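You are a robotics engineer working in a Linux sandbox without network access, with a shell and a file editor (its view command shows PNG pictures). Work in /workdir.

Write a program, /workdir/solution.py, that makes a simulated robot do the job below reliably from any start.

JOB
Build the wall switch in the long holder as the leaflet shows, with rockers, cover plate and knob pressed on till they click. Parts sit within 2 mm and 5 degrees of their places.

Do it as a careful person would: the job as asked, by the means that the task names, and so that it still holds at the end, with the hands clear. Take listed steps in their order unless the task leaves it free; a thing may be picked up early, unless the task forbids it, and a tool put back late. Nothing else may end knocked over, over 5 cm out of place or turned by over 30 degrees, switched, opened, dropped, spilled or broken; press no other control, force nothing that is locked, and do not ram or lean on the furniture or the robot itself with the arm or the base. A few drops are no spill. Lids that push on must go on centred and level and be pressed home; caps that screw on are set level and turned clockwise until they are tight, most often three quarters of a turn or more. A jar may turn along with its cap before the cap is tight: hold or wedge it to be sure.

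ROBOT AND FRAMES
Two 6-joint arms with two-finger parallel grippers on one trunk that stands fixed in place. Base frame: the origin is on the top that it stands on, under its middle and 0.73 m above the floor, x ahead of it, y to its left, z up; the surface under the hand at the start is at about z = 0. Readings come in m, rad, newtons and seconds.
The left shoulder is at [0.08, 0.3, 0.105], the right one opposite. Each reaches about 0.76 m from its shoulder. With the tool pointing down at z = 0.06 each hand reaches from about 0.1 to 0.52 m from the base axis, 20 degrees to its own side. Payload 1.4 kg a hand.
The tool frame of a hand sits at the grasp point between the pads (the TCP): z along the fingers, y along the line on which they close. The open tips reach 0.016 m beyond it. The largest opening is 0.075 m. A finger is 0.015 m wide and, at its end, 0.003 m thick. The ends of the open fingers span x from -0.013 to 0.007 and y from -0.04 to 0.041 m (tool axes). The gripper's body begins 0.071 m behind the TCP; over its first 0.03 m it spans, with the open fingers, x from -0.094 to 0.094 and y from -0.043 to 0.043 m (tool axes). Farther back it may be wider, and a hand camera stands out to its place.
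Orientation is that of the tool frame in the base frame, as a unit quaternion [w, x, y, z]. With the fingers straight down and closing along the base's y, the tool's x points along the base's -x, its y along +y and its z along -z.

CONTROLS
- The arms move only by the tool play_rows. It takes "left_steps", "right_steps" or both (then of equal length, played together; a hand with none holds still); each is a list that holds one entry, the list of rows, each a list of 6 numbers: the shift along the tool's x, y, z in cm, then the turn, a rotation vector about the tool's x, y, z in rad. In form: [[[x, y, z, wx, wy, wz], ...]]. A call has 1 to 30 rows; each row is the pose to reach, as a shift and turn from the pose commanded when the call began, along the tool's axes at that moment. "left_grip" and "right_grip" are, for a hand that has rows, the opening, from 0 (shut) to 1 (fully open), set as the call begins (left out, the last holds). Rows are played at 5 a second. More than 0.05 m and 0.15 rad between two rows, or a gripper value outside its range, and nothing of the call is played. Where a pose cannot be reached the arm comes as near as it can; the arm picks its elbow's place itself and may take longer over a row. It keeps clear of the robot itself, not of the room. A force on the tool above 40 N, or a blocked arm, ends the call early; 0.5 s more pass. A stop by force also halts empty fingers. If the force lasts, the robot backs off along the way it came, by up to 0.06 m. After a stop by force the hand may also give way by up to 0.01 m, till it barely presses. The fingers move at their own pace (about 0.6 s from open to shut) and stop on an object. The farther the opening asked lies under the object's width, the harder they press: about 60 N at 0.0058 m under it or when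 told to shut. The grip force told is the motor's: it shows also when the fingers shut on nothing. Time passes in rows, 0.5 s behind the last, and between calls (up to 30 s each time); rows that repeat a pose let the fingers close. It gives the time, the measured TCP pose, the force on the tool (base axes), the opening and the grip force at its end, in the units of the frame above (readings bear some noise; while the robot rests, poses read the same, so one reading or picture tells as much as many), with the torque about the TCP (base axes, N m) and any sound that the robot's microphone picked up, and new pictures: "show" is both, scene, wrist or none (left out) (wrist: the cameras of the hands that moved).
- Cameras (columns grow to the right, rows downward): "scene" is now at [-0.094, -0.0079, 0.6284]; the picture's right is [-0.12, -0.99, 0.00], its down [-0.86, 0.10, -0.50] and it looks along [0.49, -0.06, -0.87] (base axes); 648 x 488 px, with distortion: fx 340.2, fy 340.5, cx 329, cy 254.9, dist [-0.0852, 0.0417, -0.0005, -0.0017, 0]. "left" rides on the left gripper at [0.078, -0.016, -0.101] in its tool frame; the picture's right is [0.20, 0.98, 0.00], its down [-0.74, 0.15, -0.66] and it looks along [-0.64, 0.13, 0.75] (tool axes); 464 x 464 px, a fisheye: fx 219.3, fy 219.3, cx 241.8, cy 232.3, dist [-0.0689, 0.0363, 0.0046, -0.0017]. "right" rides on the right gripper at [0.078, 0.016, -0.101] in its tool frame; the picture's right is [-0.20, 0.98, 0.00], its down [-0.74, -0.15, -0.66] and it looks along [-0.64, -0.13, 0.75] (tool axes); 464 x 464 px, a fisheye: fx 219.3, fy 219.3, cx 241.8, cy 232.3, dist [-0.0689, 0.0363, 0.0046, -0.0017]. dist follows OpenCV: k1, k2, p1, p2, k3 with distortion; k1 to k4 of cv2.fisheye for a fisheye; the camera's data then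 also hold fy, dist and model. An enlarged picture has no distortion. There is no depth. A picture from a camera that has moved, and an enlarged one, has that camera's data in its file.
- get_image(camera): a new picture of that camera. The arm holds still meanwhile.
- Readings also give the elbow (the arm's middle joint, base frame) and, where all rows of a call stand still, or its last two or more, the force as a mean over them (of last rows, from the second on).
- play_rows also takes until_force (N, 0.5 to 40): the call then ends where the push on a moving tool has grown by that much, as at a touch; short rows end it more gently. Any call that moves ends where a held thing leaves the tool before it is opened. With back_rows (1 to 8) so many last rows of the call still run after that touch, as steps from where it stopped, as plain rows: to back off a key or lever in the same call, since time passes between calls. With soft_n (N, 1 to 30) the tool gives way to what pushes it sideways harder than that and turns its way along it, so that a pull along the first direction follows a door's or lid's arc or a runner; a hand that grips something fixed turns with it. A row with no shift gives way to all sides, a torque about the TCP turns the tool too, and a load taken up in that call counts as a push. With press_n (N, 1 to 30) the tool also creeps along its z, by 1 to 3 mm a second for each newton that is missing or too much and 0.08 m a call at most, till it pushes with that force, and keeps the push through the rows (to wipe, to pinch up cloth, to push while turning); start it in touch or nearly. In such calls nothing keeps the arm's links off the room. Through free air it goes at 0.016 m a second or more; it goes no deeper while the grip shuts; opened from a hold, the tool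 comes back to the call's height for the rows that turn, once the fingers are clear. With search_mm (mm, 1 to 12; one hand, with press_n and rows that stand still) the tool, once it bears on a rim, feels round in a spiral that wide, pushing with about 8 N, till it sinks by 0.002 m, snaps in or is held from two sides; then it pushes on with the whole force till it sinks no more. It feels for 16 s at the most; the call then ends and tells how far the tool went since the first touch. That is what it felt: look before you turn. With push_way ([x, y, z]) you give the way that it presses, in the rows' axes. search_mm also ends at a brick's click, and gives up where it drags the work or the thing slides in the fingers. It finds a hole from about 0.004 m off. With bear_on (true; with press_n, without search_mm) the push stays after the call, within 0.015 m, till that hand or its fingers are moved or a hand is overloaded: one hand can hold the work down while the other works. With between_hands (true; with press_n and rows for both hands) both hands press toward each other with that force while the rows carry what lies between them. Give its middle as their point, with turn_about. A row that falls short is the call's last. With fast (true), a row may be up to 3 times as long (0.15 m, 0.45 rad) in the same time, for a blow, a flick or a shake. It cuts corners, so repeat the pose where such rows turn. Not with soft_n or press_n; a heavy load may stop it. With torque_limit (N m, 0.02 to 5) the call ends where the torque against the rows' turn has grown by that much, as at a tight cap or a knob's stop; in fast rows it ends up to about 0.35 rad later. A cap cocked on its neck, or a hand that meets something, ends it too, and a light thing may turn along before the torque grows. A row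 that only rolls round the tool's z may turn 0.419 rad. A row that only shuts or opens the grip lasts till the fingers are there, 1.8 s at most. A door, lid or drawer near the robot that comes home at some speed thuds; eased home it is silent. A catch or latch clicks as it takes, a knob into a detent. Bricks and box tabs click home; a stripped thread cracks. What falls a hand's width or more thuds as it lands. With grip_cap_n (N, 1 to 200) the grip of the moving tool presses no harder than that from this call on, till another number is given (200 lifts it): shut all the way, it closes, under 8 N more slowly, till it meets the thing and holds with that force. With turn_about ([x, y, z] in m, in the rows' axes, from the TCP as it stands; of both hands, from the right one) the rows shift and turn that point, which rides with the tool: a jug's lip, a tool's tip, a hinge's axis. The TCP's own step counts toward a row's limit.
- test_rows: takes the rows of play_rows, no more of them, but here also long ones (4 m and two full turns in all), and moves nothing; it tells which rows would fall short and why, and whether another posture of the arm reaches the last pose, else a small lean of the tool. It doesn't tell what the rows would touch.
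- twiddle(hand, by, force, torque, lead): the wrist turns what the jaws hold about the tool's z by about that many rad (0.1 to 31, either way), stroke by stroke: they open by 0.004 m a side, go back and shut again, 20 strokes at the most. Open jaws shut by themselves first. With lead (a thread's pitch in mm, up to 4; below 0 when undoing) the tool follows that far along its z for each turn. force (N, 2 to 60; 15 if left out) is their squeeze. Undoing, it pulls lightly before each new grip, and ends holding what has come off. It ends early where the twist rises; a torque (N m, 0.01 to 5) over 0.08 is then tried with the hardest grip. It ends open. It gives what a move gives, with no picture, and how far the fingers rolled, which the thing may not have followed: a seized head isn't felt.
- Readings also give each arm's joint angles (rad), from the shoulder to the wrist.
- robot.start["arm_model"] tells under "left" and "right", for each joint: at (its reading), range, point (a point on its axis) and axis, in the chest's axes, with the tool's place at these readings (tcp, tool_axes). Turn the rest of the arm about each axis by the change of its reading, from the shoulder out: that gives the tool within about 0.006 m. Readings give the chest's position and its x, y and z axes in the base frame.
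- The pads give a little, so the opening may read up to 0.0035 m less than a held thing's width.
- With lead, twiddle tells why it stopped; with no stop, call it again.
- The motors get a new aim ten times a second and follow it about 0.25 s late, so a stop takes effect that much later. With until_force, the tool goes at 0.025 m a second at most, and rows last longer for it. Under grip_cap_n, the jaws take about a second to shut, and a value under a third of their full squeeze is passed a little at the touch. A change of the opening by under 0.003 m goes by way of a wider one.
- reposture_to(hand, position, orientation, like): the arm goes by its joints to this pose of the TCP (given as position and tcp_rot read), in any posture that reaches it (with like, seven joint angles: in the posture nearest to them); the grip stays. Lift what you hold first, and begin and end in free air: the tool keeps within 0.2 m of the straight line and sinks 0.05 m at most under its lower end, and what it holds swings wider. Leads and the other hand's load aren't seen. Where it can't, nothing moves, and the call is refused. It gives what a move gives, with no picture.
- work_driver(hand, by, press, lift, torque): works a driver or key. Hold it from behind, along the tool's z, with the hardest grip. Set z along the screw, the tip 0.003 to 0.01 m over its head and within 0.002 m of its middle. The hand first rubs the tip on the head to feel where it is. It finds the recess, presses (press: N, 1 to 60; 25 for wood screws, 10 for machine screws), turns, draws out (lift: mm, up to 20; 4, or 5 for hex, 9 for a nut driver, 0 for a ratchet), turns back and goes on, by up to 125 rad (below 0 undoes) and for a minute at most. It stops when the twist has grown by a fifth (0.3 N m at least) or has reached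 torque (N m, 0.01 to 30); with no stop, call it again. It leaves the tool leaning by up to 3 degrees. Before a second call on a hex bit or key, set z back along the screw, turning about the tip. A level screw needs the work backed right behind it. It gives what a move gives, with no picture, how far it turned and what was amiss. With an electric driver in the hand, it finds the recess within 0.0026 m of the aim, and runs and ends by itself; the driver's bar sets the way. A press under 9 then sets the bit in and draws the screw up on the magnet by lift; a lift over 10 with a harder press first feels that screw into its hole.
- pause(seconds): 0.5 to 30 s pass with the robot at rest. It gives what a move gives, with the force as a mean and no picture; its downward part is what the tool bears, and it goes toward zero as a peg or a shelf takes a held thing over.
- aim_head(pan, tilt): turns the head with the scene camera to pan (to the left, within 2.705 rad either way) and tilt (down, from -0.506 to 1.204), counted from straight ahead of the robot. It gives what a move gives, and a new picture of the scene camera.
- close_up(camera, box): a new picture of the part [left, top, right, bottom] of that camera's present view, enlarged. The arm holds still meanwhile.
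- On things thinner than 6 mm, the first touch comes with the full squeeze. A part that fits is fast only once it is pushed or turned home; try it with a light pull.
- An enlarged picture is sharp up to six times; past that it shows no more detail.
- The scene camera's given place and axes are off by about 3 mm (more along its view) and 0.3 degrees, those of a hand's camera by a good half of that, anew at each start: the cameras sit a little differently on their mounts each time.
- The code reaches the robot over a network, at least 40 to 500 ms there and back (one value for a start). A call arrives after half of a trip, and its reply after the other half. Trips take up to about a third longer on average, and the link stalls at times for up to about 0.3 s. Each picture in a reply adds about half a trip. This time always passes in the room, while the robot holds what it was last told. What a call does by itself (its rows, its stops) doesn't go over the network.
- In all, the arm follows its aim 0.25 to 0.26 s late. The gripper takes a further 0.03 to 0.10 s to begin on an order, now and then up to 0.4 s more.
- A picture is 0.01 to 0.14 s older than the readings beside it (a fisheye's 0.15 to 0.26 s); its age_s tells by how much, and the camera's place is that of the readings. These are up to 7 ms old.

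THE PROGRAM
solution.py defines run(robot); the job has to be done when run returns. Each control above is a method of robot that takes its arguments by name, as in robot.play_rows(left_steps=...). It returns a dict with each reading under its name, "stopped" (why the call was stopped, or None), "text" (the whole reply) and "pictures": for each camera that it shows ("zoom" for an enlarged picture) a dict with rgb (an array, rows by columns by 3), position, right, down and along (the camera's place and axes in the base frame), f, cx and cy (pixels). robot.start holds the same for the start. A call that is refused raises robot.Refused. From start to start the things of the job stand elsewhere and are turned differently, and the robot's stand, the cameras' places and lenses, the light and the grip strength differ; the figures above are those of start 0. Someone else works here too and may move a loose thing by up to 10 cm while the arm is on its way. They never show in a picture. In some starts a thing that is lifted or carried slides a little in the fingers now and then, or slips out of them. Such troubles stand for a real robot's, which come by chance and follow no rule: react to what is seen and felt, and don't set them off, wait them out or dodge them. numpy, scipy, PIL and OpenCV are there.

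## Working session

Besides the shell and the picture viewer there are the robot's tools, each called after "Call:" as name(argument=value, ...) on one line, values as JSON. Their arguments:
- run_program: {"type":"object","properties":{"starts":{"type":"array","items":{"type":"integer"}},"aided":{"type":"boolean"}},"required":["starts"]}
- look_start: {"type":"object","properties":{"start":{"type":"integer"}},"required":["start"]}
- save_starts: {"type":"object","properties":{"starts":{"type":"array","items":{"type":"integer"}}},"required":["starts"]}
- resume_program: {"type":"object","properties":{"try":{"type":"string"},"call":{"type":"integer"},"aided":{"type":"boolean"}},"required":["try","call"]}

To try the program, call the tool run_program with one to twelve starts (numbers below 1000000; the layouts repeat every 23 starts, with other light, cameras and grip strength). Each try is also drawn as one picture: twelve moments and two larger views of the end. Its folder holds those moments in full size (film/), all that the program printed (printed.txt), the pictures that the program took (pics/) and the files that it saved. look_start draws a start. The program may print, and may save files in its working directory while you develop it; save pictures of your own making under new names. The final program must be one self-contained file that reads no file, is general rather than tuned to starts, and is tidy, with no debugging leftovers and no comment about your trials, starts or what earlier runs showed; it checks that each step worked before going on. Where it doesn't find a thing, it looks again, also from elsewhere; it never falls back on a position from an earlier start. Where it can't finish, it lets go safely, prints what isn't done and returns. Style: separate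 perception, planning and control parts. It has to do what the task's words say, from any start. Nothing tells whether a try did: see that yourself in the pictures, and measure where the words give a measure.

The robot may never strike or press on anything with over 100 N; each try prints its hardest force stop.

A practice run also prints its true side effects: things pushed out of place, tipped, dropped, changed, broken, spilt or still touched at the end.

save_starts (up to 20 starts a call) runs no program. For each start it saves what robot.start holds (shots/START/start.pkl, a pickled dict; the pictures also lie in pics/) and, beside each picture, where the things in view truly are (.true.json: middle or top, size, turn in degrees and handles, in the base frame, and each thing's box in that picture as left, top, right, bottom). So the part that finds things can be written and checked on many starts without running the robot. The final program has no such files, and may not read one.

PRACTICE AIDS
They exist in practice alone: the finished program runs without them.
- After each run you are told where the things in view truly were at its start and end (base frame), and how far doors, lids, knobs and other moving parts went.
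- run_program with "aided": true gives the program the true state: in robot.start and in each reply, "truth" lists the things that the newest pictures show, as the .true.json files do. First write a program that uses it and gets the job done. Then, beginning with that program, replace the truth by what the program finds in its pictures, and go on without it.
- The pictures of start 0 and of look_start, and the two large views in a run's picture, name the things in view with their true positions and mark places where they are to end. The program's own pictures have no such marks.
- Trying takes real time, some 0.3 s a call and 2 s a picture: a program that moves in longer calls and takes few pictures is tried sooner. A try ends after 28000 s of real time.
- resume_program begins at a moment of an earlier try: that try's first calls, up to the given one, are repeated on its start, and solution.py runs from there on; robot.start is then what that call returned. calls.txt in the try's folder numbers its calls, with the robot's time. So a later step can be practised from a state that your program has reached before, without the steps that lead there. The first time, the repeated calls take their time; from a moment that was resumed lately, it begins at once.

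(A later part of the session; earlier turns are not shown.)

Call:
run_program(starts=[23,24,25,26,27,28,29,30,31,32,33,34])

```text
start 23: the program ran to its end; ended at 1435 s after 776 calls; force stops 0; side effects: none; picture: runs/014_start23/film.png
truly, at the start (base frame, m): switch frame middle [0.132, 0.119, 0.006], turned -91.0 degrees; switch body middle [0.206, -0.08, 0.01], turned -129.0 degrees; contact slider middle [0.205, -0.167, 0.006], turned 99.0 degrees; switch body middle [0.237, 0.099, 0.01], turned 144.0 degrees; contact slider middle [0.431, -0.345, 0.006], turned 171.0 degrees; switch body middle [0.148, -0.259, 0.01], turned -5.0 degrees; contact slider middle [0.422, -0.102, 0.006], turned -59.0 degrees; dimmer module middle [0.408, 0.064, 0.015], turned 163.0 degrees; red rocker middle [0.323, -0.252, 0.006], turned 119.0 degrees; white rocker middle [0.399, -0.242, 0.006], turned 116.0 degrees; white rocker middle [0.211, -0.345, 0.006], turned 20.0 degrees; cover plate middle [0.363, 0.182, 0.004], turned 81.0 degrees; dimmer knob middle [0.332, -0.178, 0.008], turned 77.0 degrees; contact deck middle [0.37, -0.47, 0.008], turned -85.0 degrees; contact deck middle [0.465, -0.47, 0.008], turned -96.0 degrees; contact deck middle [0.275, -0.47, 0.008], turned -93.0 degrees
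truly, at the end (base frame, m): switch frame middle [0.315, -0.005, 0.017], turned -90.0 degrees; switch body middle [0.314, 0.033, 0.024], turned 90.0 degrees; switch body middle [0.315, -0.017, 0.024], turned -90.0 degrees; contact slider middle [0.314, 0.033, 0.034], turned 0.0 degrees; dimmer module middle [0.314, -0.042, 0.029], turned 90.0 degrees; red rocker middle [0.314, 0.033, 0.039], turned -92.0 degrees; white rocker middle [0.314, 0.007, 0.039], turned -92.0 degrees; white rocker middle [0.315, -0.017, 0.039], turned 89.0 degrees; cover plate middle [0.315, -0.005, 0.027], turned 90.0 degrees; dimmer knob middle [0.314, -0.042, 0.042], turned -102.0 degrees; contact deck middle [0.275, -0.47, 0.008], turned -93.0 degrees; rear plate middle [0.275, -0.59, 0.041], turned -86.0 degrees; contact deck middle [0.37, -0.47, 0.008], turned -85.0 degrees; front plate middle [0.37, -0.59, 0.009], turned -95.0 degrees; contact deck middle [0.465, -0.47, 0.008], turned -96.0 degrees; marking plate middle [0.465, -0.59, 0.004], turned -83.0 degrees
dimmer module: the dimmer module did not go in
contact slider: the contact slider did not go in
contact slider: the contact slider did not go in
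contact slider: the contact slider did not go in
contact slider: the contact slider did not go in
The wall switch is built.

start 24: the program ran to its end; ended at 340 s after 346 calls; force stops 0; side effects: none; picture: runs/014_start24/film.png
truly, at the start (base frame, m): switch frame middle [0.176, 0.229, 0.006], turned -11.0 degrees; switch body middle [0.4, -0.168, 0.01], turned 124.0 degrees; contact slider middle [0.198, 0.014, 0.006], turned -135.0 degrees; switch body middle [0.333, -0.034, 0.01], turned -63.0 degrees; contact slider middle [0.31, -0.256, 0.006], turned 89.0 degrees; switch body middle [0.142, 0.057, 0.01], turned 52.0 degrees; contact slider middle [0.293, -0.102, 0.006], turned 117.0 degrees; dimmer module middle [0.483, -0.24, 0.015], turned -107.0 degrees; red rocker middle [0.222, 0.072, 0.006], turned 20.0 degrees; white rocker middle [0.198, -0.199, 0.006], turned -140.0 degrees; white rocker middle [0.45, 0.008, 0.006], turned -178.0 degrees; cover plate middle [0.348, 0.311, 0.004], turned -91.0 degrees; dimmer knob middle [0.235, -0.09, 0.008], turned 19.0 degrees; contact deck middle [0.37, -0.37, 0.008], turned -85.0 degrees; contact deck middle [0.465, -0.37, 0.008], turned -96.0 degrees; contact deck middle [0.275, -0.37, 0.008], turned -93.0 degrees
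truly, at the end (base frame, m): switch frame middle [0.176, 0.301, 0.006], turned -8.0 degrees; switch body middle [0.4, -0.168, 0.01], turned 124.0 degrees; contact slider middle [0.198, 0.014, 0.006], turned -135.0 degrees; switch body middle [0.333, -0.034, 0.01], turned -63.0 degrees; contact slider middle [0.31, -0.256, 0.006], turned 89.0 degrees; switch body middle [0.142, 0.057, 0.01], turned 52.0 degrees; contact slider middle [0.293, -0.102, 0.006], turned 117.0 degrees; dimmer module middle [0.483, -0.24, 0.015], turned -107.0 degrees; red rocker middle [0.222, 0.072, 0.006], turned 20.0 degrees; white rocker middle [0.198, -0.199, 0.006], turned -140.0 degrees; white rocker middle [0.45, 0.008, 0.006], turned -178.0 degrees; cover plate middle [0.348, 0.311, 0.004], turned -91.0 degrees; dimmer knob middle [0.235, -0.09, 0.008], turned 19.0 degrees; rear plate middle [0.275, -0.49, 0.041], turned -86.0 degrees; contact deck middle [0.275, -0.37, 0.008], turned -93.0 degrees; front plate middle [0.37, -0.49, 0.009], turned -95.0 degrees
switch frame: the left arm was stopped: stopped in row 9 (left hand): the held thing left the tool; the commanded pose is now the measured one
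switch frame: the switch frame is not where it was seen
switch frame: no switch frame was found within reach
switch frame: no switch frame was found within reach
switch frame: no switch frame was found within reach
switch frame: no switch frame was found within reach
switch frame: no switch frame was found within reach
switch frame: no switch frame was found within reach
switch frame: no switch frame was found within reach
Stopped: the switch frame could not be fitted.
Not fitted: switch frame, switch body, switch body, switch body, dimmer module, contact slider, contact slider, contact slider, red rocker, white rocker, white rocker, cover plate, dimmer knob

start 25: the program ran to its end; ended at 1127 s after 616 calls; force stops 0; side effects: none; picture: runs/014_start25/film.png
truly, at the start (base frame, m): switch frame middle [0.103, -0.114, 0.006], turned -41.0 degrees; switch body middle [0.323, -0.282, 0.01], turned 151.0 degrees; contact slider middle [0.4, -0.037, 0.006], turned 165.0 degrees; switch body middle [0.472, -0.478, 0.01], turned -82.0 degrees; contact slider middle [0.169, -0.28, 0.006], turned -164.0 degrees; switch body middle [0.295, -0.481, 0.01], turned 28.0 degrees; contact slider middle [0.487, -0.134, 0.006], turned 108.0 degrees; dimmer module middle [0.544, -0.181, 0.015], turned -81.0 degrees; red rocker middle [0.412, -0.117, 0.006], turned -35.0 degrees; white rocker middle [0.614, -0.282, 0.006], turned 84.0 degrees; white rocker middle [0.451, -0.276, 0.006], turned 38.0 degrees; cover plate middle [0.181, 0.049, 0.004], turned -75.0 degrees; dimmer knob middle [0.156, -0.224, 0.008], turned 21.0 degrees; wall switch leaflet middle [0.493, 0.077, 0.133], turned -48.0 degrees; contact deck middle [0.598, -0.491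, 0.008], turned -48.0 degrees; contact deck middle [0.665, -0.424, 0.008], turned -40.0 degrees
truly, at the end (base frame, m): switch frame middle [0.297, -0.135, 0.017], turned 135.0 degrees; contact slider middle [0.271, -0.109, 0.034], turned -135.0 degrees; switch body middle [0.306, -0.144, 0.024], turned 135.0 degrees; switch body middle [0.271, -0.108, 0.024], turned -44.0 degrees; contact slider middle [0.288, -0.127, 0.034], turned -134.0 degrees; dimmer module middle [0.324, -0.161, 0.029], turned 135.0 degrees; red rocker middle [0.271, -0.109, 0.039], turned -45.0 degrees; white rocker middle [0.306, -0.144, 0.039], turned 135.0 degrees; white rocker middle [0.288, -0.126, 0.039], turned 134.0 degrees; cover plate middle [0.297, -0.135, 0.027], turned -44.0 degrees; dimmer knob middle [0.324, -0.161, 0.042], turned 157.0 degrees; wall switch leaflet middle [0.493, 0.077, 0.133], turned -48.0 degrees
switch frame: the switch frame is not where it was seen
contact slider: the contact slider did not go in
contact slider: the contact slider did not go in
red rocker: the red rocker is not where it was seen
The wall switch is built.

start 26: the program ran to its end; ended at 655 s after 351 calls; force stops 0; side effects: none; picture: runs/014_start26/film.png
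truly, at the start (base frame, m): switch frame middle [0.164, 0.203, 0.006], turned -4.0 degrees; switch body middle [0.216, -0.01, 0.01], turned 139.0 degrees; contact slider middle [0.289, -0.183, 0.006], turned 8.0 degrees; switch body middle [0.443, -0.326, 0.01], turned -152.0 degrees; contact slider middle [0.213, -0.158, 0.006], turned 158.0 degrees; switch body middle [0.16, -0.223, 0.01], turned 173.0 degrees; contact slider middle [0.348, -0.145, 0.006], turned 170.0 degrees; dimmer module middle [0.419, -0.106, 0.015], turned -8.0 degrees; red rocker middle [0.09, -0.096, 0.006], turned 174.0 degrees; white rocker middle [0.177, 0.104, 0.006], turned -116.0 degrees; white rocker middle [0.421, 0.048, 0.006], turned 179.0 degrees; cover plate middle [0.356, 0.194, 0.004], turned -132.0 degrees; dimmer knob middle [0.236, -0.201, 0.008], turned -78.0 degrees; contact deck middle [0.37, -0.47, 0.008], turned -85.0 degrees; contact deck middle [0.465, -0.47, 0.008], turned -96.0 degrees; contact deck middle [0.275, -0.47, 0.008], turned -93.0 degrees
truly, at the end (base frame, m): switch frame middle [0.315, -0.005, 0.017], turned -90.0 degrees; switch body middle [0.315, 0.033, 0.024], turned 90.0 degrees; switch body middle [0.314, -0.017, 0.024], turned -90.0 degrees; switch body middle [0.315, 0.007, 0.024], turned -90.0 degrees; dimmer module middle [0.314, -0.042, 0.029], turned 90.0 degrees; red rocker middle [0.315, 0.033, 0.039], turned 90.0 degrees; white rocker middle [0.315, 0.007, 0.039], turned -90.0 degrees; white rocker middle [0.314, -0.017, 0.039], turned 90.0 degrees; cover plate middle [0.315, -0.005, 0.027], turned -90.0 degrees; dimmer knob middle [0.314, -0.042, 0.042], turned 43.0 degrees; contact deck middle [0.275, -0.47, 0.008], turned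 -93.0 degrees; rear plate middle [0.275, -0.59, 0.041], turned -86.0 degrees; contact deck middle [0.37, -0.47, 0.008], turned -85.0 degrees; front plate middle [0.37, -0.59, 0.009], turned -95.0 degrees; contact deck middle [0.465, -0.47, 0.008], turned -96.0 degrees; marking plate middle [0.465, -0.59, 0.004], turned -83.0 degrees
The wall switch is built.

start 27: the program ran to its end; ended at 165 s after 179 calls; force stops 0; side effects: wall frame is still touched; picture: runs/014_start27/film.png
truly, at the start (base frame, m): switch frame middle [0.14, 0.178, 0.006], turned -17.0 degrees; switch body middle [0.262, 0.17, 0.01], turned 40.0 degrees; contact slider middle [0.348, -0.103, 0.006], turned -108.0 degrees; switch body middle [0.036, -0.17, 0.01], turned -76.0 degrees; contact slider middle [0.41, -0.041, 0.006], turned 165.0 degrees; switch body middle [0.266, -0.104, 0.01], turned -91.0 degrees; contact slider middle [0.408, -0.24, 0.006], turned 167.0 degrees; dimmer module middle [0.145, -0.017, 0.015], turned 71.0 degrees; red rocker middle [0.198, 0.055, 0.006], turned -60.0 degrees; white rocker middle [0.45, 0.056, 0.006], turned -79.0 degrees; white rocker middle [0.474, -0.321, 0.006], turned 132.0 degrees; cover plate middle [0.382, 0.27, 0.004], turned -28.0 degrees; dimmer knob middle [0.465, -0.266, 0.008], turned -157.0 degrees; contact deck middle [0.37, -0.42, 0.008], turned -85.0 degrees; contact deck middle [0.465, -0.42, 0.008], turned -96.0 degrees; contact deck middle [0.275, -0.42, 0.008], turned -93.0 degrees
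truly, at the end (base frame, m): switch frame middle [0.308, 0.059, 0.049], turned -91.0 degrees; switch body middle [0.262, 0.17, 0.01], turned 40.0 degrees; contact slider middle [0.348, -0.103, 0.006], turned -108.0 degrees; switch body middle [0.036, -0.17, 0.01], turned -76.0 degrees; contact slider middle [0.41, -0.041, 0.006], turned 165.0 degrees; switch body middle [0.266, -0.104, 0.01], turned -91.0 degrees; contact slider middle [0.408, -0.24, 0.006], turned 167.0 degrees; dimmer module middle [0.145, -0.017, 0.015], turned 71.0 degrees; red rocker middle [0.198, 0.055, 0.006], turned -60.0 degrees; white rocker middle [0.45, 0.056, 0.006], turned -79.0 degrees; white rocker middle [0.474, -0.321, 0.006], turned 132.0 degrees; cover plate middle [0.382, 0.27, 0.004], turned -28.0 degrees; dimmer knob middle [0.465, -0.266, 0.008], turned -157.0 degrees; rear plate middle [0.275, -0.54, 0.041], turned -86.0 degrees; contact deck middle [0.275, -0.42, 0.008], turned -93.0 degrees; wall switch leaflet middle [0.59, 0.16, 0.133], turned -89.0 degrees
switch frame: the left arm was stopped: stopped in row 3 (left hand): the held thing left the tool; the commanded pose is now the measured one
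switch frame: the switch frame did not go in
switch frame: the left arm was stopped: out of reach
switch frame: the left arm was stopped: out of reach
switch frame: the left arm was stopped: out of reach
switch frame: the left arm was stopped: out of reach
switch frame: the left arm was stopped: out of reach
switch frame: the left arm was stopped: out of reach
switch frame: the left arm was stopped: out of reach
Stopped: the switch frame could not be fitted.
Stopped: the left arm was stopped: out of reach.
Not fitted: switch frame, switch body, switch body, switch body, dimmer module, contact slider, contact slider, contact slider, red rocker, white rocker, white rocker, cover plate, dimmer knob

start 28: the program ran to its end; ended at 268 s after 133 calls; force stops 0; side effects: none; picture: runs/014_start28/film.png
truly, at the start (base frame, m): switch frame middle [0.225, 0.461, 0.006], turned 71.0 degrees; switch body middle [0.137, 0.163, 0.01], turned 141.0 degrees; contact slider middle [0.153, 0.27, 0.006], turned -145.0 degrees; switch body middle [0.331, -0.099, 0.01], turned 8.0 degrees; contact slider middle [0.376, 0.056, 0.006], turned 94.0 degrees; switch body middle [0.227, 0.004, 0.01], turned -172.0 degrees; contact slider middle [0.42, 0.171, 0.006], turned -119.0 degrees; dimmer module middle [0.432, -0.145, 0.015], turned 1.0 degrees; red rocker middle [0.369, -0.195, 0.006], turned 115.0 degrees; white rocker middle [0.443, 0.033, 0.006], turned -126.0 degrees; white rocker middle [0.299, 0.055, 0.006], turned -156.0 degrees; cover plate middle [0.427, 0.461, 0.004], turned 51.0 degrees; dimmer knob middle [0.21, -0.109, 0.008], turned -179.0 degrees; contact deck middle [0.37, -0.27, 0.008], turned -85.0 degrees; contact deck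 middle [0.465, -0.27, 0.008], turned -96.0 degrees; front plate middle [0.37, -0.39, 0.009], turned -95.0 degrees
truly, at the end (base frame, m): switch frame middle [0.315, 0.195, 0.017], turned 90.0 degrees; switch body middle [0.314, 0.207, 0.024], turned -90.0 degrees; contact slider middle [0.153, 0.27, 0.006], turned -145.0 degrees; switch body middle [0.315, 0.182, 0.024], turned -90.0 degrees; contact slider middle [0.376, 0.056, 0.006], turned 94.0 degrees; switch body middle [0.315, 0.232, 0.024], turned 90.0 degrees; contact slider middle [0.42, 0.171, 0.006], turned -119.0 degrees; dimmer module middle [0.432, -0.145, 0.015], turned 1.0 degrees; red rocker middle [0.369, -0.195, 0.006], turned 115.0 degrees; white rocker middle [0.443, 0.033, 0.006], turned -126.0 degrees; white rocker middle [0.299, 0.055, 0.006], turned -156.0 degrees; cover plate middle [0.427, 0.461, 0.004], turned 51.0 degrees; dimmer knob middle [0.21, -0.109, 0.008], turned -179.0 degrees; rear plate middle [0.275, -0.39, 0.041], turned -86.0 degrees; contact deck middle [0.275, -0.27, 0.008], turned -93.0 degrees; front plate middle [0.37, -0.39, 0.009], turned -95.0 degrees
dimmer module: the right camera does not look that way
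dimmer module: the right camera does not look that way
dimmer module: the right camera does not look that way
dimmer module: the right camera does not look that way
dimmer module: the right camera does not look that way
dimmer module: the right camera does not look that way
dimmer module: the right camera does not look that way
dimmer module: the right camera does not look that way
dimmer module: the right camera does not look that way
Stopped: the dimmer module could not be fitted.
Not fitted: dimmer module, contact slider, contact slider, contact slider, red rocker, white rocker, white rocker, cover plate, dimmer knob

start 29: the program ran to its end; ended at 591 s after 336 calls; force stops 0; side effects: none; picture: runs/014_start29/film.png
truly, at the start (base frame, m): switch frame middle [0.214, 0.241, 0.006], turned 166.0 degrees; switch body middle [0.344, -0.118, 0.01], turned -155.0 degrees; contact slider middle [0.362, 0.238, 0.006], turned 163.0 degrees; switch body middle [0.066, -0.098, 0.01], turned -158.0 degrees; contact slider middle [0.426, 0.03, 0.006], turned -6.0 degrees; switch body middle [0.255, -0.198, 0.01], turned 117.0 degrees; contact slider middle [0.206, -0.12, 0.006], turned 2.0 degrees; dimmer module middle [0.421, -0.111, 0.015], turned -118.0 degrees; red rocker middle [0.275, -0.099, 0.006], turned 140.0 degrees; white rocker middle [0.418, 0.206, 0.006], turned 170.0 degrees; white rocker middle [0.202, 0.101, 0.006], turned 10.0 degrees; cover plate middle [0.414, 0.419, 0.004], turned -46.0 degrees; dimmer knob middle [0.245, -0.273, 0.008], turned -172.0 degrees; contact deck middle [0.37, -0.37, 0.008], turned -85.0 degrees; contact deck middle [0.465, -0.37, 0.008], turned -96.0 degrees; contact deck middle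 [0.275, -0.37, 0.008], turned -93.0 degrees
truly, at the end (base frame, m): switch frame middle [0.315, 0.095, 0.017], turned 90.0 degrees; switch body middle [0.315, 0.082, 0.024], turned -90.0 degrees; contact slider middle [0.315, 0.134, 0.034], turned 180.0 degrees; contact slider middle [0.315, 0.107, 0.034], turned 0.0 degrees; dimmer module middle [0.315, 0.058, 0.029], turned -90.0 degrees; red rocker middle [0.315, 0.133, 0.039], turned 90.0 degrees; white rocker middle [0.315, 0.082, 0.039], turned 90.0 degrees; white rocker middle [0.315, 0.108, 0.039], turned 90.0 degrees; cover plate middle [0.315, 0.095, 0.027], turned -90.0 degrees; dimmer knob middle [0.315, 0.058, 0.042], turned 9.0 degrees; rear plate middle [0.275, -0.49, 0.041], turned -86.0 degrees; contact deck middle [0.275, -0.37, 0.008], turned -93.0 degrees; front plate middle [0.37, -0.49, 0.009], turned -95.0 degrees; contact deck middle [0.37, -0.37, 0.008], turned -85.0 degrees; marking plate middle [0.465, -0.49, 0.004], turned -83.0 degrees; contact deck middle [0.465, -0.37, 0.008], turned -96.0 degrees
switch body: the switch body is not where it was seen
contact slider: the contact slider did not go in
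The wall switch is built.

start 30: the program ran to its end; ended at 956 s after 718 calls; force stops 0; side effects: none; picture: runs/014_start30/film.png
truly, at the start (base frame, m): switch frame middle [0.237, 0.19, 0.006], turned -30.0 degrees; switch body middle [0.235, -0.022, 0.01], turned 102.0 degrees; contact slider middle [0.346, -0.207, 0.006], turned 140.0 degrees; switch body middle [0.176, 0.04, 0.01], turned -167.0 degrees; contact slider middle [0.431, -0.018, 0.006], turned 99.0 degrees; switch body middle [0.285, -0.225, 0.01], turned -102.0 degrees; contact slider middle [0.263, -0.289, 0.006], turned 73.0 degrees; dimmer module middle [0.481, -0.355, 0.015], turned 20.0 degrees; red rocker middle [0.313, -0.315, 0.006], turned -2.0 degrees; white rocker middle [0.457, 0.054, 0.006], turned 15.0 degrees; white rocker middle [0.41, -0.327, 0.006], turned -36.0 degrees; cover plate middle [0.395, 0.191, 0.004], turned 83.0 degrees; dimmer knob middle [0.085, 0.007, 0.008], turned -178.0 degrees; contact deck middle [0.37, -0.47, 0.008], turned -85.0 degrees; contact deck middle [0.465, -0.47, 0.008], turned -96.0 degrees; contact deck middle [0.275, -0.47, 0.008], turned -93.0 degrees
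truly, at the end (base frame, m): switch frame middle [0.315, -0.005, 0.017], turned -90.0 degrees; switch body middle [0.315, -0.017, 0.024], turned 90.0 degrees; contact slider middle [0.315, -0.016, 0.034], turned 180.0 degrees; dimmer module middle [0.316, -0.042, 0.029], turned 90.0 degrees; red rocker middle [0.316, 0.033, 0.039], turned 90.0 degrees; white rocker middle [0.315, -0.017, 0.039], turned -90.0 degrees; white rocker middle [0.316, 0.008, 0.039], turned 90.0 degrees; cover plate middle [0.315, -0.005, 0.027], turned 90.0 degrees; dimmer knob middle [0.316, -0.042, 0.042], turned -88.0 degrees; contact deck middle [0.275, -0.47, 0.008], turned -93.0 degrees; rear plate middle [0.275, -0.59, 0.041], turned -86.0 degrees; contact deck middle [0.37, -0.47, 0.008], turned -85.0 degrees; front plate middle [0.37, -0.59, 0.009], turned -95.0 degrees; contact deck middle [0.465, -0.47, 0.008], turned -96.0 degrees; marking plate middle [0.465, -0.59, 0.004], turned -83.0 degrees
dimmer knob: the right arm was stopped: out of reach
dimmer knob: the dimmer knob does not sit in its place
dimmer knob: no dimmer knob was found within reach
dimmer knob: no dimmer knob was found within reach
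dimmer knob: no dimmer knob was found within reach
dimmer knob: no dimmer knob was found within reach
dimmer knob: no dimmer knob was found within reach
dimmer knob: no dimmer knob was found within reach
dimmer knob: no dimmer knob was found within reach
Stopped: the dimmer knob could not be fitted.
Not fitted: dimmer knob

start 31: the program ran to its end; ended at 802 s after 403 calls; force stops 0; side effects: none; picture: runs/014_start31/film.png
truly, at the start (base frame, m): switch frame middle [0.109, -0.072, 0.006], turned -94.0 degrees; switch body middle [0.183, 0.02, 0.01], turned -28.0 degrees; contact slider middle [0.209, -0.375, 0.006], turned 169.0 degrees; switch body middle [0.323, -0.285, 0.01], turned 43.0 degrees; contact slider middle [0.408, -0.164, 0.006], turned -74.0 degrees; switch body middle [0.184, -0.514, 0.01], turned -16.0 degrees; contact slider middle [0.222, -0.109, 0.006], turned -107.0 degrees; dimmer module middle [0.254, -0.235, 0.015], turned -86.0 degrees; red rocker middle [0.368, 0.026, 0.006], turned -101.0 degrees; white rocker middle [0.482, -0.28, 0.006], turned 44.0 degrees; white rocker middle [0.411, -0.038, 0.006], turned 49.0 degrees; cover plate middle [0.136, 0.164, 0.004], turned -19.0 degrees; dimmer knob middle [0.404, -0.27, 0.008], turned 31.0 degrees; contact deck middle [0.37, -0.57, 0.008], turned -85.0 degrees; contact deck middle [0.465, -0.57, 0.008], turned -96.0 degrees; contact deck middle [0.275, -0.57, 0.008], turned -93.0 degrees
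truly, at the end (base frame, m): switch frame middle [0.315, -0.105, 0.017], turned -90.0 degrees; switch body middle [0.316, -0.118, 0.024], turned 90.0 degrees; dimmer module middle [0.316, -0.143, 0.029], turned 90.0 degrees; red rocker middle [0.316, -0.068, 0.039], turned -90.0 degrees; white rocker middle [0.316, -0.118, 0.039], turned 90.0 degrees; white rocker middle [0.316, -0.093, 0.039], turned 90.0 degrees; cover plate middle [0.315, -0.105, 0.027], turned 90.0 degrees; dimmer knob middle [0.316, -0.143, 0.042], turned -149.0 degrees; contact deck middle [0.275, -0.57, 0.008], turned -93.0 degrees; rear plate middle [0.275, -0.69, 0.041], turned -86.0 degrees; contact deck middle [0.37, -0.57, 0.008], turned -85.0 degrees; front plate middle [0.37, -0.69, 0.009], turned -95.0 degrees; contact deck middle [0.465, -0.57, 0.008], turned -96.0 degrees; marking plate middle [0.465, -0.69, 0.004], turned -83.0 degrees
switch body: the switch body is not where it was seen
contact slider: the contact slider did not go in
The wall switch is built.

start 32: the program ran to its end; ended at 521 s after 335 calls; force stops 0; side effects: none; picture: runs/014_start32/film.png
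truly, at the start (base frame, m): switch frame middle [0.289, 0.336, 0.006], turned 148.0 degrees; switch body middle [0.439, 0.032, 0.01], turned 63.0 degrees; contact slider middle [0.432, -0.246, 0.006], turned 178.0 degrees; switch body middle [0.095, -0.058, 0.01], turned 16.0 degrees; contact slider middle [0.393, -0.082, 0.006], turned 179.0 degrees; switch body middle [0.171, -0.173, 0.01], turned -119.0 degrees; contact slider middle [0.186, -0.101, 0.006], turned -100.0 degrees; dimmer module middle [0.19, -0.03, 0.015], turned 0.0 degrees; red rocker middle [0.453, 0.17, 0.006], turned 142.0 degrees; white rocker middle [0.393, 0.144, 0.006], turned 164.0 degrees; white rocker middle [0.207, 0.056, 0.006], turned 6.0 degrees; cover plate middle [0.168, 0.176, 0.004], turned 142.0 degrees; dimmer knob middle [0.26, -0.094, 0.008], turned 7.0 degrees; contact deck middle [0.37, -0.32, 0.008], turned -85.0 degrees; contact deck middle [0.465, -0.32, 0.008], turned -96.0 degrees; contact deck middle [0.275, -0.32, 0.008], turned -93.0 degrees
truly, at the end (base frame, m): switch frame middle [0.315, 0.145, 0.017], turned 90.0 degrees; switch body middle [0.316, 0.158, 0.024], turned -90.0 degrees; contact slider middle [0.432, -0.246, 0.006], turned 178.0 degrees; switch body middle [0.316, 0.183, 0.024], turned 90.0 degrees; contact slider middle [0.316, 0.158, 0.034], turned -180.0 degrees; switch body middle [0.316, 0.132, 0.024], turned -90.0 degrees; contact slider middle [0.316, 0.183, 0.034], turned 0.0 degrees; dimmer module middle [0.315, 0.108, 0.029], turned 90.0 degrees; red rocker middle [0.453, 0.17, 0.006], turned 142.0 degrees; white rocker middle [0.393, 0.144, 0.006], turned 164.0 degrees; white rocker middle [0.207, 0.056, 0.006], turned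 6.0 degrees; cover plate middle [0.168, 0.176, 0.004], turned 142.0 degrees; dimmer knob middle [0.26, -0.094, 0.008], turned 7.0 degrees; rear plate middle [0.275, -0.44, 0.041], turned -86.0 degrees; contact deck middle [0.275, -0.32, 0.008], turned -93.0 degrees; front plate middle [0.37, -0.44, 0.009], turned -95.0 degrees
switch body: the switch body did not go in
contact slider: the contact slider cannot be made out in the fingers
contact slider: the right camera does not look that way
contact slider: the right camera does not look that way
contact slider: the right camera does not look that way
contact slider: the right camera does not look that way
contact slider: the right camera does not look that way
contact slider: the right camera does not look that way
contact slider: the right camera does not look that way
contact slider: the right camera does not look that way
contact slider: the right camera does not look that way
Stopped: the contact slider could not be fitted.
Not fitted: contact slider, red rocker, white rocker, white rocker, cover plate, dimmer knob

start 33: the program ran to its end; ended at 1086 s after 895 calls; force stops 0; side effects: none; picture: runs/014_start33/film.png
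truly, at the start (base frame, m): switch frame middle [0.179, 0.03, 0.006], turned -127.0 degrees; switch body middle [0.199, -0.174, 0.01], turned -171.0 degrees; contact slider middle [0.231, -0.228, 0.006], turned -10.0 degrees; switch body middle [0.197, -0.078, 0.01], turned 89.0 degrees; contact slider middle [0.105, -0.163, 0.006], turned 115.0 degrees; switch body middle [0.413, -0.198, 0.01], turned 136.0 degrees; contact slider middle [0.356, 0.011, 0.006], turned 144.0 degrees; dimmer module middle [0.072, -0.441, 0.015], turned 113.0 degrees; red rocker middle [0.314, -0.403, 0.006], turned 42.0 degrees; white rocker middle [0.277, -0.28, 0.006], turned 123.0 degrees; white rocker middle [0.55, -0.419, 0.006], turned -170.0 degrees; cover plate middle [0.231, 0.187, 0.004], turned 7.0 degrees; dimmer knob middle [0.408, -0.388, 0.008], turned -114.0 degrees; contact deck middle [0.37, -0.57, 0.008], turned -85.0 degrees; contact deck middle [0.465, -0.57, 0.008], turned -96.0 degrees; wall switch leaflet middle [0.61, -0.07, 0.133], turned -88.0 degrees
truly, at the end (base frame, m): switch frame middle [0.315, -0.105, 0.017], turned -90.0 degrees; switch body middle [0.316, -0.092, 0.024], turned -90.0 degrees; switch body middle [0.316, -0.117, 0.024], turned 90.0 degrees; contact slider middle [0.316, -0.116, 0.034], turned -180.0 degrees; dimmer module middle [0.315, -0.142, 0.029], turned 90.0 degrees; red rocker middle [0.316, -0.067, 0.039], turned 89.0 degrees; white rocker middle [0.316, -0.092, 0.039], turned -91.0 degrees; white rocker middle [0.316, -0.117, 0.039], turned -91.0 degrees; cover plate middle [0.315, -0.105, 0.027], turned -90.0 degrees; dimmer knob middle [0.315, -0.142, 0.042], turned 124.0 degrees; contact deck middle [0.275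, -0.57, 0.008], turned -93.0 degrees; rear plate middle [0.275, -0.69, 0.041], turned -86.0 degrees; contact deck middle [0.37, -0.57, 0.008], turned -85.0 degrees; front plate middle [0.37, -0.69, 0.009], turned -95.0 degrees; contact deck middle [0.465, -0.57, 0.008], turned -96.0 degrees; marking plate middle [0.465, -0.69, 0.004], turned -83.0 degrees
dimmer module: the right arm was stopped: out of reach
dimmer module: the right arm was stopped: out of reach
dimmer module: the fingers did not get round the dimmer module
dimmer module: the right arm was stopped: out of reach
dimmer module: the right arm was stopped: out of reach
dimmer module: the right arm was stopped: out of reach
contact slider: the contact slider did not go in
dimmer knob: the dimmer knob does not sit in its place
dimmer knob: no dimmer knob was found within reach
dimmer knob: no dimmer knob was found within reach
dimmer knob: no dimmer knob was found within reach
dimmer knob: no dimmer knob was found within reach
dimmer knob: no dimmer knob was found within reach
dimmer knob: no dimmer knob was found within reach
dimmer knob: no dimmer knob was found within reach
dimmer knob: no dimmer knob was found within reach
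Stopped: the dimmer knob could not be fitted.
Not fitted: dimmer knob

start 34: the program ran to its end; ended at 822 s after 480 calls; force stops 0; side effects: none; picture: runs/014_start34/film.png
truly, at the start (base frame, m): switch frame middle [0.183, 0.145, 0.006], turned -138.0 degrees; switch body middle [0.337, -0.376, 0.01], turned -80.0 degrees; contact slider middle [0.36, -0.241, 0.006], turned 101.0 degrees; switch body middle [0.097, -0.071, 0.01], turned -19.0 degrees; contact slider middle [0.419, 0.004, 0.006], turned -13.0 degrees; switch body middle [0.462, -0.178, 0.01], turned 14.0 degrees; contact slider middle [0.227, -0.379, 0.006], turned 161.0 degrees; dimmer module middle [0.484, -0.43, 0.015], turned -110.0 degrees; red rocker middle [0.201, -0.018, 0.006], turned -154.0 degrees; white rocker middle [0.109, -0.159, 0.006], turned 41.0 degrees; white rocker middle [0.183, -0.256, 0.006], turned -67.0 degrees; cover plate middle [0.427, 0.105, 0.004], turned 115.0 degrees; dimmer knob middle [0.35, -0.453, 0.008], turned 108.0 degrees; wall switch leaflet middle [0.609, -0.181, 0.133], turned -93.0 degrees; contact deck middle [0.37, -0.57, 0.008], turned -85.0 degrees; contact deck middle [0.465, -0.57, 0.008], turned -96.0 degrees
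truly, at the end (base frame, m): switch frame middle [0.315, -0.105, 0.017], turned -90.0 degrees; contact slider middle [0.316, -0.117, 0.034], turned 0.0 degrees; switch body middle [0.316, -0.117, 0.024], turned 90.0 degrees; dimmer module middle [0.316, -0.142, 0.029], turned 90.0 degrees; red rocker middle [0.315, -0.067, 0.039], turned -91.0 degrees; white rocker middle [0.316, -0.117, 0.039], turned 89.0 degrees; white rocker middle [0.315, -0.092, 0.039], turned 89.0 degrees; cover plate middle [0.315, -0.105, 0.027], turned 90.0 degrees; dimmer knob middle [0.316, -0.142, 0.042], turned -12.0 degrees; contact deck middle [0.275, -0.57, 0.008], turned -93.0 degrees; rear plate middle [0.275, -0.69, 0.041], turned -86.0 degrees; contact deck middle [0.37, -0.57, 0.008], turned -85.0 degrees; front plate middle [0.37, -0.69, 0.009], turned -95.0 degrees; contact deck middle [0.465, -0.57, 0.008], turned -96.0 degrees; marking plate middle [0.465, -0.69, 0.004], turned -83.0 degrees
contact slider: the contact slider is not where it was seen
contact slider: the contact slider did not go in
contact slider: the contact slider did not go in
The wall switch is built.
```

```bash
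cd /workdir; for s in $(seq 23 34); do echo "--$s: $(grep -E 'HEAD SCAN' runs/014_start$s/log.txt | head -1 | sed -E 's/\[.*\] missing/missing/') | $(grep SEARCHED runs/014_start$s/log.txt | head -1) | $(grep -E 'leaflet' runs/014_start$s/log.txt | cut -d' ' -f4-) $(grep -E 'fingers (l|r)' runs/014_start$s/log.txt | awk '{print $NF}' | tr -d '\n') $(grep END runs/014_start$s/log.txt)"; grep wake runs/014_start$s/log.txt | head -2 | cut -d' ' -f4- | tr '\n' ' '; echo; done
```

```text
--23: 24 18.5 HEAD SCAN 13 missing [] | 24 18.5 SEARCHED 13 missing [] | [ 76.93 204.95  -1.35] [0.69, 0.42, 0.7, 0.66] [0.99][0.92] 776 1435.2 END real 2216 cpu 130
left err [-6.8 -6.1  2.7 -0.6 -0.3  1.2] [0.92] right err [ 3.7  1.4 -0.1  0.1 -1.4  2.1] [0.9] 
--24: 24 16.7 HEAD SCAN 13 missing ['switch body'] | 64 71.3 SEARCHED 13 missing [] | [ 15.81 193.57   7.11] [0.78, 0.56, 0.73, 0.54] [0.94][0.96] 346 328.5 END real 693 cpu 113
left err [ 0.8 10.1 -0.  -0.   0.9  0.8] [0.94] right err [-4.2 -9.   4.9  0.   1.9 -0.6] [0.9] 
--25: 28 34.8 HEAD SCAN 12 missing ['switch body'] | 32 51.4 SEARCHED 13 missing [] | [ -9.19 193.57  -2.38] [0.75, 0.57, 0.67, 0.55] [0.98][0.99] 616 1127.3 END real 1759 cpu 104
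right err [ 1.3 -4.8  0.8 -0.9  1.8  2.8] [0.99] 
--26: 24 18.0 HEAD SCAN 13 missing [] | 24 18.0 SEARCHED 13 missing [] | [ 58.74 180.44   2.53] [0.64, 0.41, 0.63, 0.55] [0.99][0.93] 351 655.0 END real 936 cpu 59
left err [1.6 6.9 2.6 0.5 3.4 0.3] [0.79] right err [-4.4 -1.8  1.2  0.6  0.3 -3.9] [0.92] 
--27: 24 16.0 HEAD SCAN 13 missing [] | 24 16.0 SEARCHED 13 missing [] | [-112.62  180.35    1.46] [0.53, 0.83, 0.53, 0.32] [0.98][0.8] 179 165.3 END real 339 cpu 32
left err [-1.4 -4.4  0.5  0.8 -0.4  0.2] [0.97] 
--28: 27 17.9 HEAD SCAN 11 missing ['switch frame', 'contact slider'] | 42 51.5 SEARCHED 13 missing [] | [-50.71 210.94  -1.48] [0.81, 0.61, 0.8, 0.55] [0.95][0.95] 133 268.3 END real 392 cpu 44
left err [-0.8  2.8 -0.4  0.6  0.6 -1.5] [0.95] SETBACK in wake : the right camera does not look that way [] 
--29: 24 16.3 HEAD SCAN 13 missing [] | 24 16.3 SEARCHED 13 missing [] | [ 71.56 178.09   3.43] [0.77, 0.53, 0.72, 0.62] [0.95][0.96] 336 591.3 END real 884 cpu 60
left err [ 0.6 -0.2 -0.  -0.2  0.5 -1.2] [0.97] right err [ 0.7 -6.9  4.7  1.7  2.1 -1.4] [0.92] 
--30: 24 17.0 HEAD SCAN 13 missing [] | 24 17.0 SEARCHED 13 missing [] | [ 76.43 205.37   2.47] [0.76, 0.44, 0.71, 0.62] [0.99][0.92] 718 955.5 END real 1374 cpu 79
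left err [ 0.6 -0.5  2.4  1.5  0.5 -4.5] [0.96] right err [  3.  -14.9   5.    3.    4.   -2.1] [0.9] 
--31: 24 19.0 HEAD SCAN 12 missing ['switch body'] | 28 50.2 SEARCHED 13 missing [] | [-92.18 187.47   2.23] [0.78, 0.62, 0.77, 0.53] [0.99][0.97] 403 802.3 END real 1113 cpu 68
right err [ 4.7 -5.1  0.3 -2.   3.   1.3] [0.9] 
--32: 24 16.4 HEAD SCAN 13 missing [] | 24 16.4 SEARCHED 13 missing [] | [-17.48 205.51  -0.1 ] [0.83, 0.55, 0.82, 0.55] [0.99][0.97] 335 520.9 END real 844 cpu 54
left err [ 1.4  3.6  1.   1.   0.4 -1.7] [0.91] SETBACK in wake : the right camera does not look that way [] 
--33: 24 15.1 HEAD SCAN 12 missing ['dimmer module'] | 28 38.7 SEARCHED 13 missing [] | [-31.36 200.58   2.3 ] [0.67, 0.55, 0.66, 0.58] [0.99][0.94] 895 1086.4 END real 1738 cpu 117
right err [-1.9 -3.6  0.1 -0.  -0.5 -1. ] [0.91] left err [-4.   7.4  2.2 -0.4  2.5  3.9] [0.85] 
--34: 24 15.8 HEAD SCAN 13 missing [] | 24 15.8 SEARCHED 13 missing [] | [ 71.83 196.67  -2.41] [0.68, 0.47, 0.67, 0.69] [0.99][0.92] 480 821.6 END real 1264 cpu 88
right err [-1.4  0.2  0.1  1.3  0.2 -0.8] [0.97] left err [-0.8  1.   1.1  1.9  0.7  1.3] [0.85] 
```

```bash
cd /workdir && cat > dev/lg.sh <<'E'
# lg.sh run from to
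awk -v a=$2 -v b=$3 '$1>=a && $1<=b' /workdir/runs/$1/log.txt | cut -d' ' -f1,3- | sed -E 's/ +/ /g; s/\[ /[/g; s/ \]/]/g; s/\.( |\])/\1/g; s/-0( |\])/0\1/g; s/([ [-])0\./\1./g' | cut -c1-${4:-200}
E
grep -n "did not go in" runs/014_start{23,29,31}/log.txt | cut -c1-90; bash dev/lg.sh 014_start29 160 215
```

```text
runs/014_start23/log.txt:142:216 389.9 !! SETBACK in insert : the dimmer module did not go
runs/014_start23/log.txt:211:334 593.9 !! SETBACK in insert : the contact slider did not g
runs/014_start23/log.txt:275:443 798.4 !! SETBACK in insert : the contact slider did not g
runs/014_start23/log.txt:340:553 997.1 !! SETBACK in insert : the contact slider did not g
runs/014_start23/log.txt:395:648 1148.9 !! SETBACK in insert : the contact slider did not 
runs/014_start29/log.txt:159:237 388.3 !! SETBACK in insert : the contact slider did not g
runs/014_start31/log.txt:145:220 422.4 !! SETBACK in insert : the contact slider did not g
160 watch push_home [.92, .83] miss [.2 -.1 3.4 0 -.4 -.1] hold [.5 0 2.2 0 .3 0] jump [-.3 0 -.2 0 -.1 .1] Fz 6.7
160 PUSH contact slider True
163 CONFIRM contact slider None [.79, .94] [.6 -.3 .4 -.2 0 0] 
163 == 8 contact slider
163 LEG left slider 204,-120 .84 turn 0 lean 8 open 44 cost .6 .1s
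165 locate [.97] miss [2.5 2 25.5 0 -.8 .1] moved [1.5 .1 .2] jump [3.2 -.9 2.4 .2 .9 0]
167 locate [.97] miss [-1.3 -.3 1 .2 .2 -.1] moved [-.3 0 -.1] jump [-.3 0 .5 0 -.1 0]
169 locate [.96] miss [.4 0 1 .1 0 -.3] moved [-.2 .2 .3] jump [-.5 -.2 -.1 .2 -.2 0]
171 locate [.95] miss [.3 .3 .1 0 -.1 .1] moved [-.3 .3 0] jump [-.2 0 .3 .1 -.1 0]
173 got 27.1 hold [.8 0 1 0 -.1 0] err [2.6 -3.1 3 -.1 .7 -1.2]
175 watch insert [.94, .79] miss [-.2 1.3 33.1 .1 .2 -.1] hold [.9 0 3.5 .1 -.7 0] jump [.2 .4 -1.7 -.2 -.4 0] Fz .4
177 watch line_up [.91, .79] miss [.3 .1 7.8 .1 -.1 -.2] hold [.9 0 3.6 .1 -.6 0] jump [-.5 -.1 .4 -.1 .1 .1] Fz 1.9
179 watch push_home [.93, .78] miss [-.3 0 4.8 .1 -.1 -.1] hold [.9 .1 3.6 0 -.5 .1] jump [-.1 .1 -.4 -.1 0 0] Fz 6.0
179 PUSH contact slider False
181 watch insert [.92, .76] miss [-.3 .6 15.2 .1 0 0] hold [1 0 3.6 .1 -.6 0] jump [.7 .1 .3 0 .1 0] Fz -.6
183 watch line_up [.92, .79] miss [0 -.6 11.1 0 -.1 0] hold [1 0 3.7 .1 -.6 .1] jump [-.4 0 -.5 0 -.1 0] Fz 1.1
185 watch line_up [.93, .77] miss [.2 .2 8.1 .1 0 0] hold [1.1 0 3.7 0 -.7 0] jump [-.1 -.1 0 0 0 0] Fz 1.7
187 watch push_home [.92, .78] miss [-.6 .1 4.9 .1 .1 .1] hold [1.1 .1 3.7 0 -.6 .1] jump [.1 .3 -.3 0 -.1 0] Fz 4.6
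187 PUSH contact slider False
189 watch insert [.93, .79] miss [-.2 .8 14.6 .1 .2 0] hold [1.1 0 3.8 .1 -.7 .1] jump [0 -.2 .5 0 0 0] Fz -1.0
191 watch line_up [.93, .79] miss [.8 -.4 11.9 .1 0 -.1] hold [1.2 0 3.8 0 -.7 0] jump [-.1 .1 -.6 0 0 .1] Fz 1.8
193 watch line_up [.92, .76] miss [.5 -.1 7.7 0 -.1 0] hold [1.2 .1 3.8 0 -.8 0] jump [.1 .2 .1 -.1 0 -.1] Fz .4
195 watch push_home [.92, .77] miss [.5 .2 6.3 0 -.1 0] hold [1.3 0 3.9 .1 -.8 .1] jump [0 .1 -.4 -.1 -.1 .1] Fz 5.2
195 PUSH contact slider False
197 watch insert [.91, .8] miss [.8 .6 16.7 -.1 0 0] hold [1.3 0 3.9 .1 -.8 .1] jump [.6 -.1 .2 0 .1 0] Fz -2.0
199 watch line_up [.91, .8] miss [-.9 -.8 11.1 0 0 -.1] hold [1.4 0 4 .1 -.8 .1] jump [-.3 -.1 -.4 .1 -.1 0] Fz .9
201 watch line_up [.92, .76] miss [-1.2 .3 7.9 0 -.1 0] hold [1.4 .1 4 0 -.8 0] jump [0 .1 -.1 0 -.1 0] Fz 1.0
203 watch push_home [.93, .75] miss [-1.1 .5 5.3 .1 -.1 .1] hold [1.5 .1 4 .1 -.9 .1] jump [-.4 .1 -.1 -.1 -.1 0] Fz 6.7
203 PUSH contact slider False
205 watch insert [.93, .79] miss [-.5 1.3 14.9 0 0 0] hold [1.5 0 4.1 .1 -.8 .1] jump [0 -.2 .5 0 0 -.1] Fz -.9
207 watch line_up [.91, .81] miss [-.2 -.7 10.8 .3 -.2 -.2] hold [1.6 0 4.1 .1 -.8 .1] jump [-.1 .1 -.4 0 0 .1] Fz .7
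209 watch line_up [.9, .79] miss [-.4 1.2 7.8 0 .2 .2] hold [1.6 .1 4.2 0 -.9 0] jump [-.2 .1 0 0 0 -.1] Fz 1.2
211 watch push_home [.92, .76] miss [-1.2 .6 5.4 -.1 .4 .3] hold [1.7 .1 4.2 .1 -.9 .1] jump [.2 .4 -.2 0 -.1 0] Fz 6.5
211 PUSH contact slider False
213 watch insert [.92, .78] miss [-.6 1.4 14.6 0 .3 .1] hold [1.7 .1 4.2 .1 -.9 .1] jump [.1 -.4 .5 0 .1 0] Fz -1.2
215 watch line_up [.92, .79] miss [0 -1.1 12 .1 0 .4] hold [1.7 0 4.3 .1 -.9 .1] jump [0 .1 -.7 0 -.1 0] Fz 1.3
```

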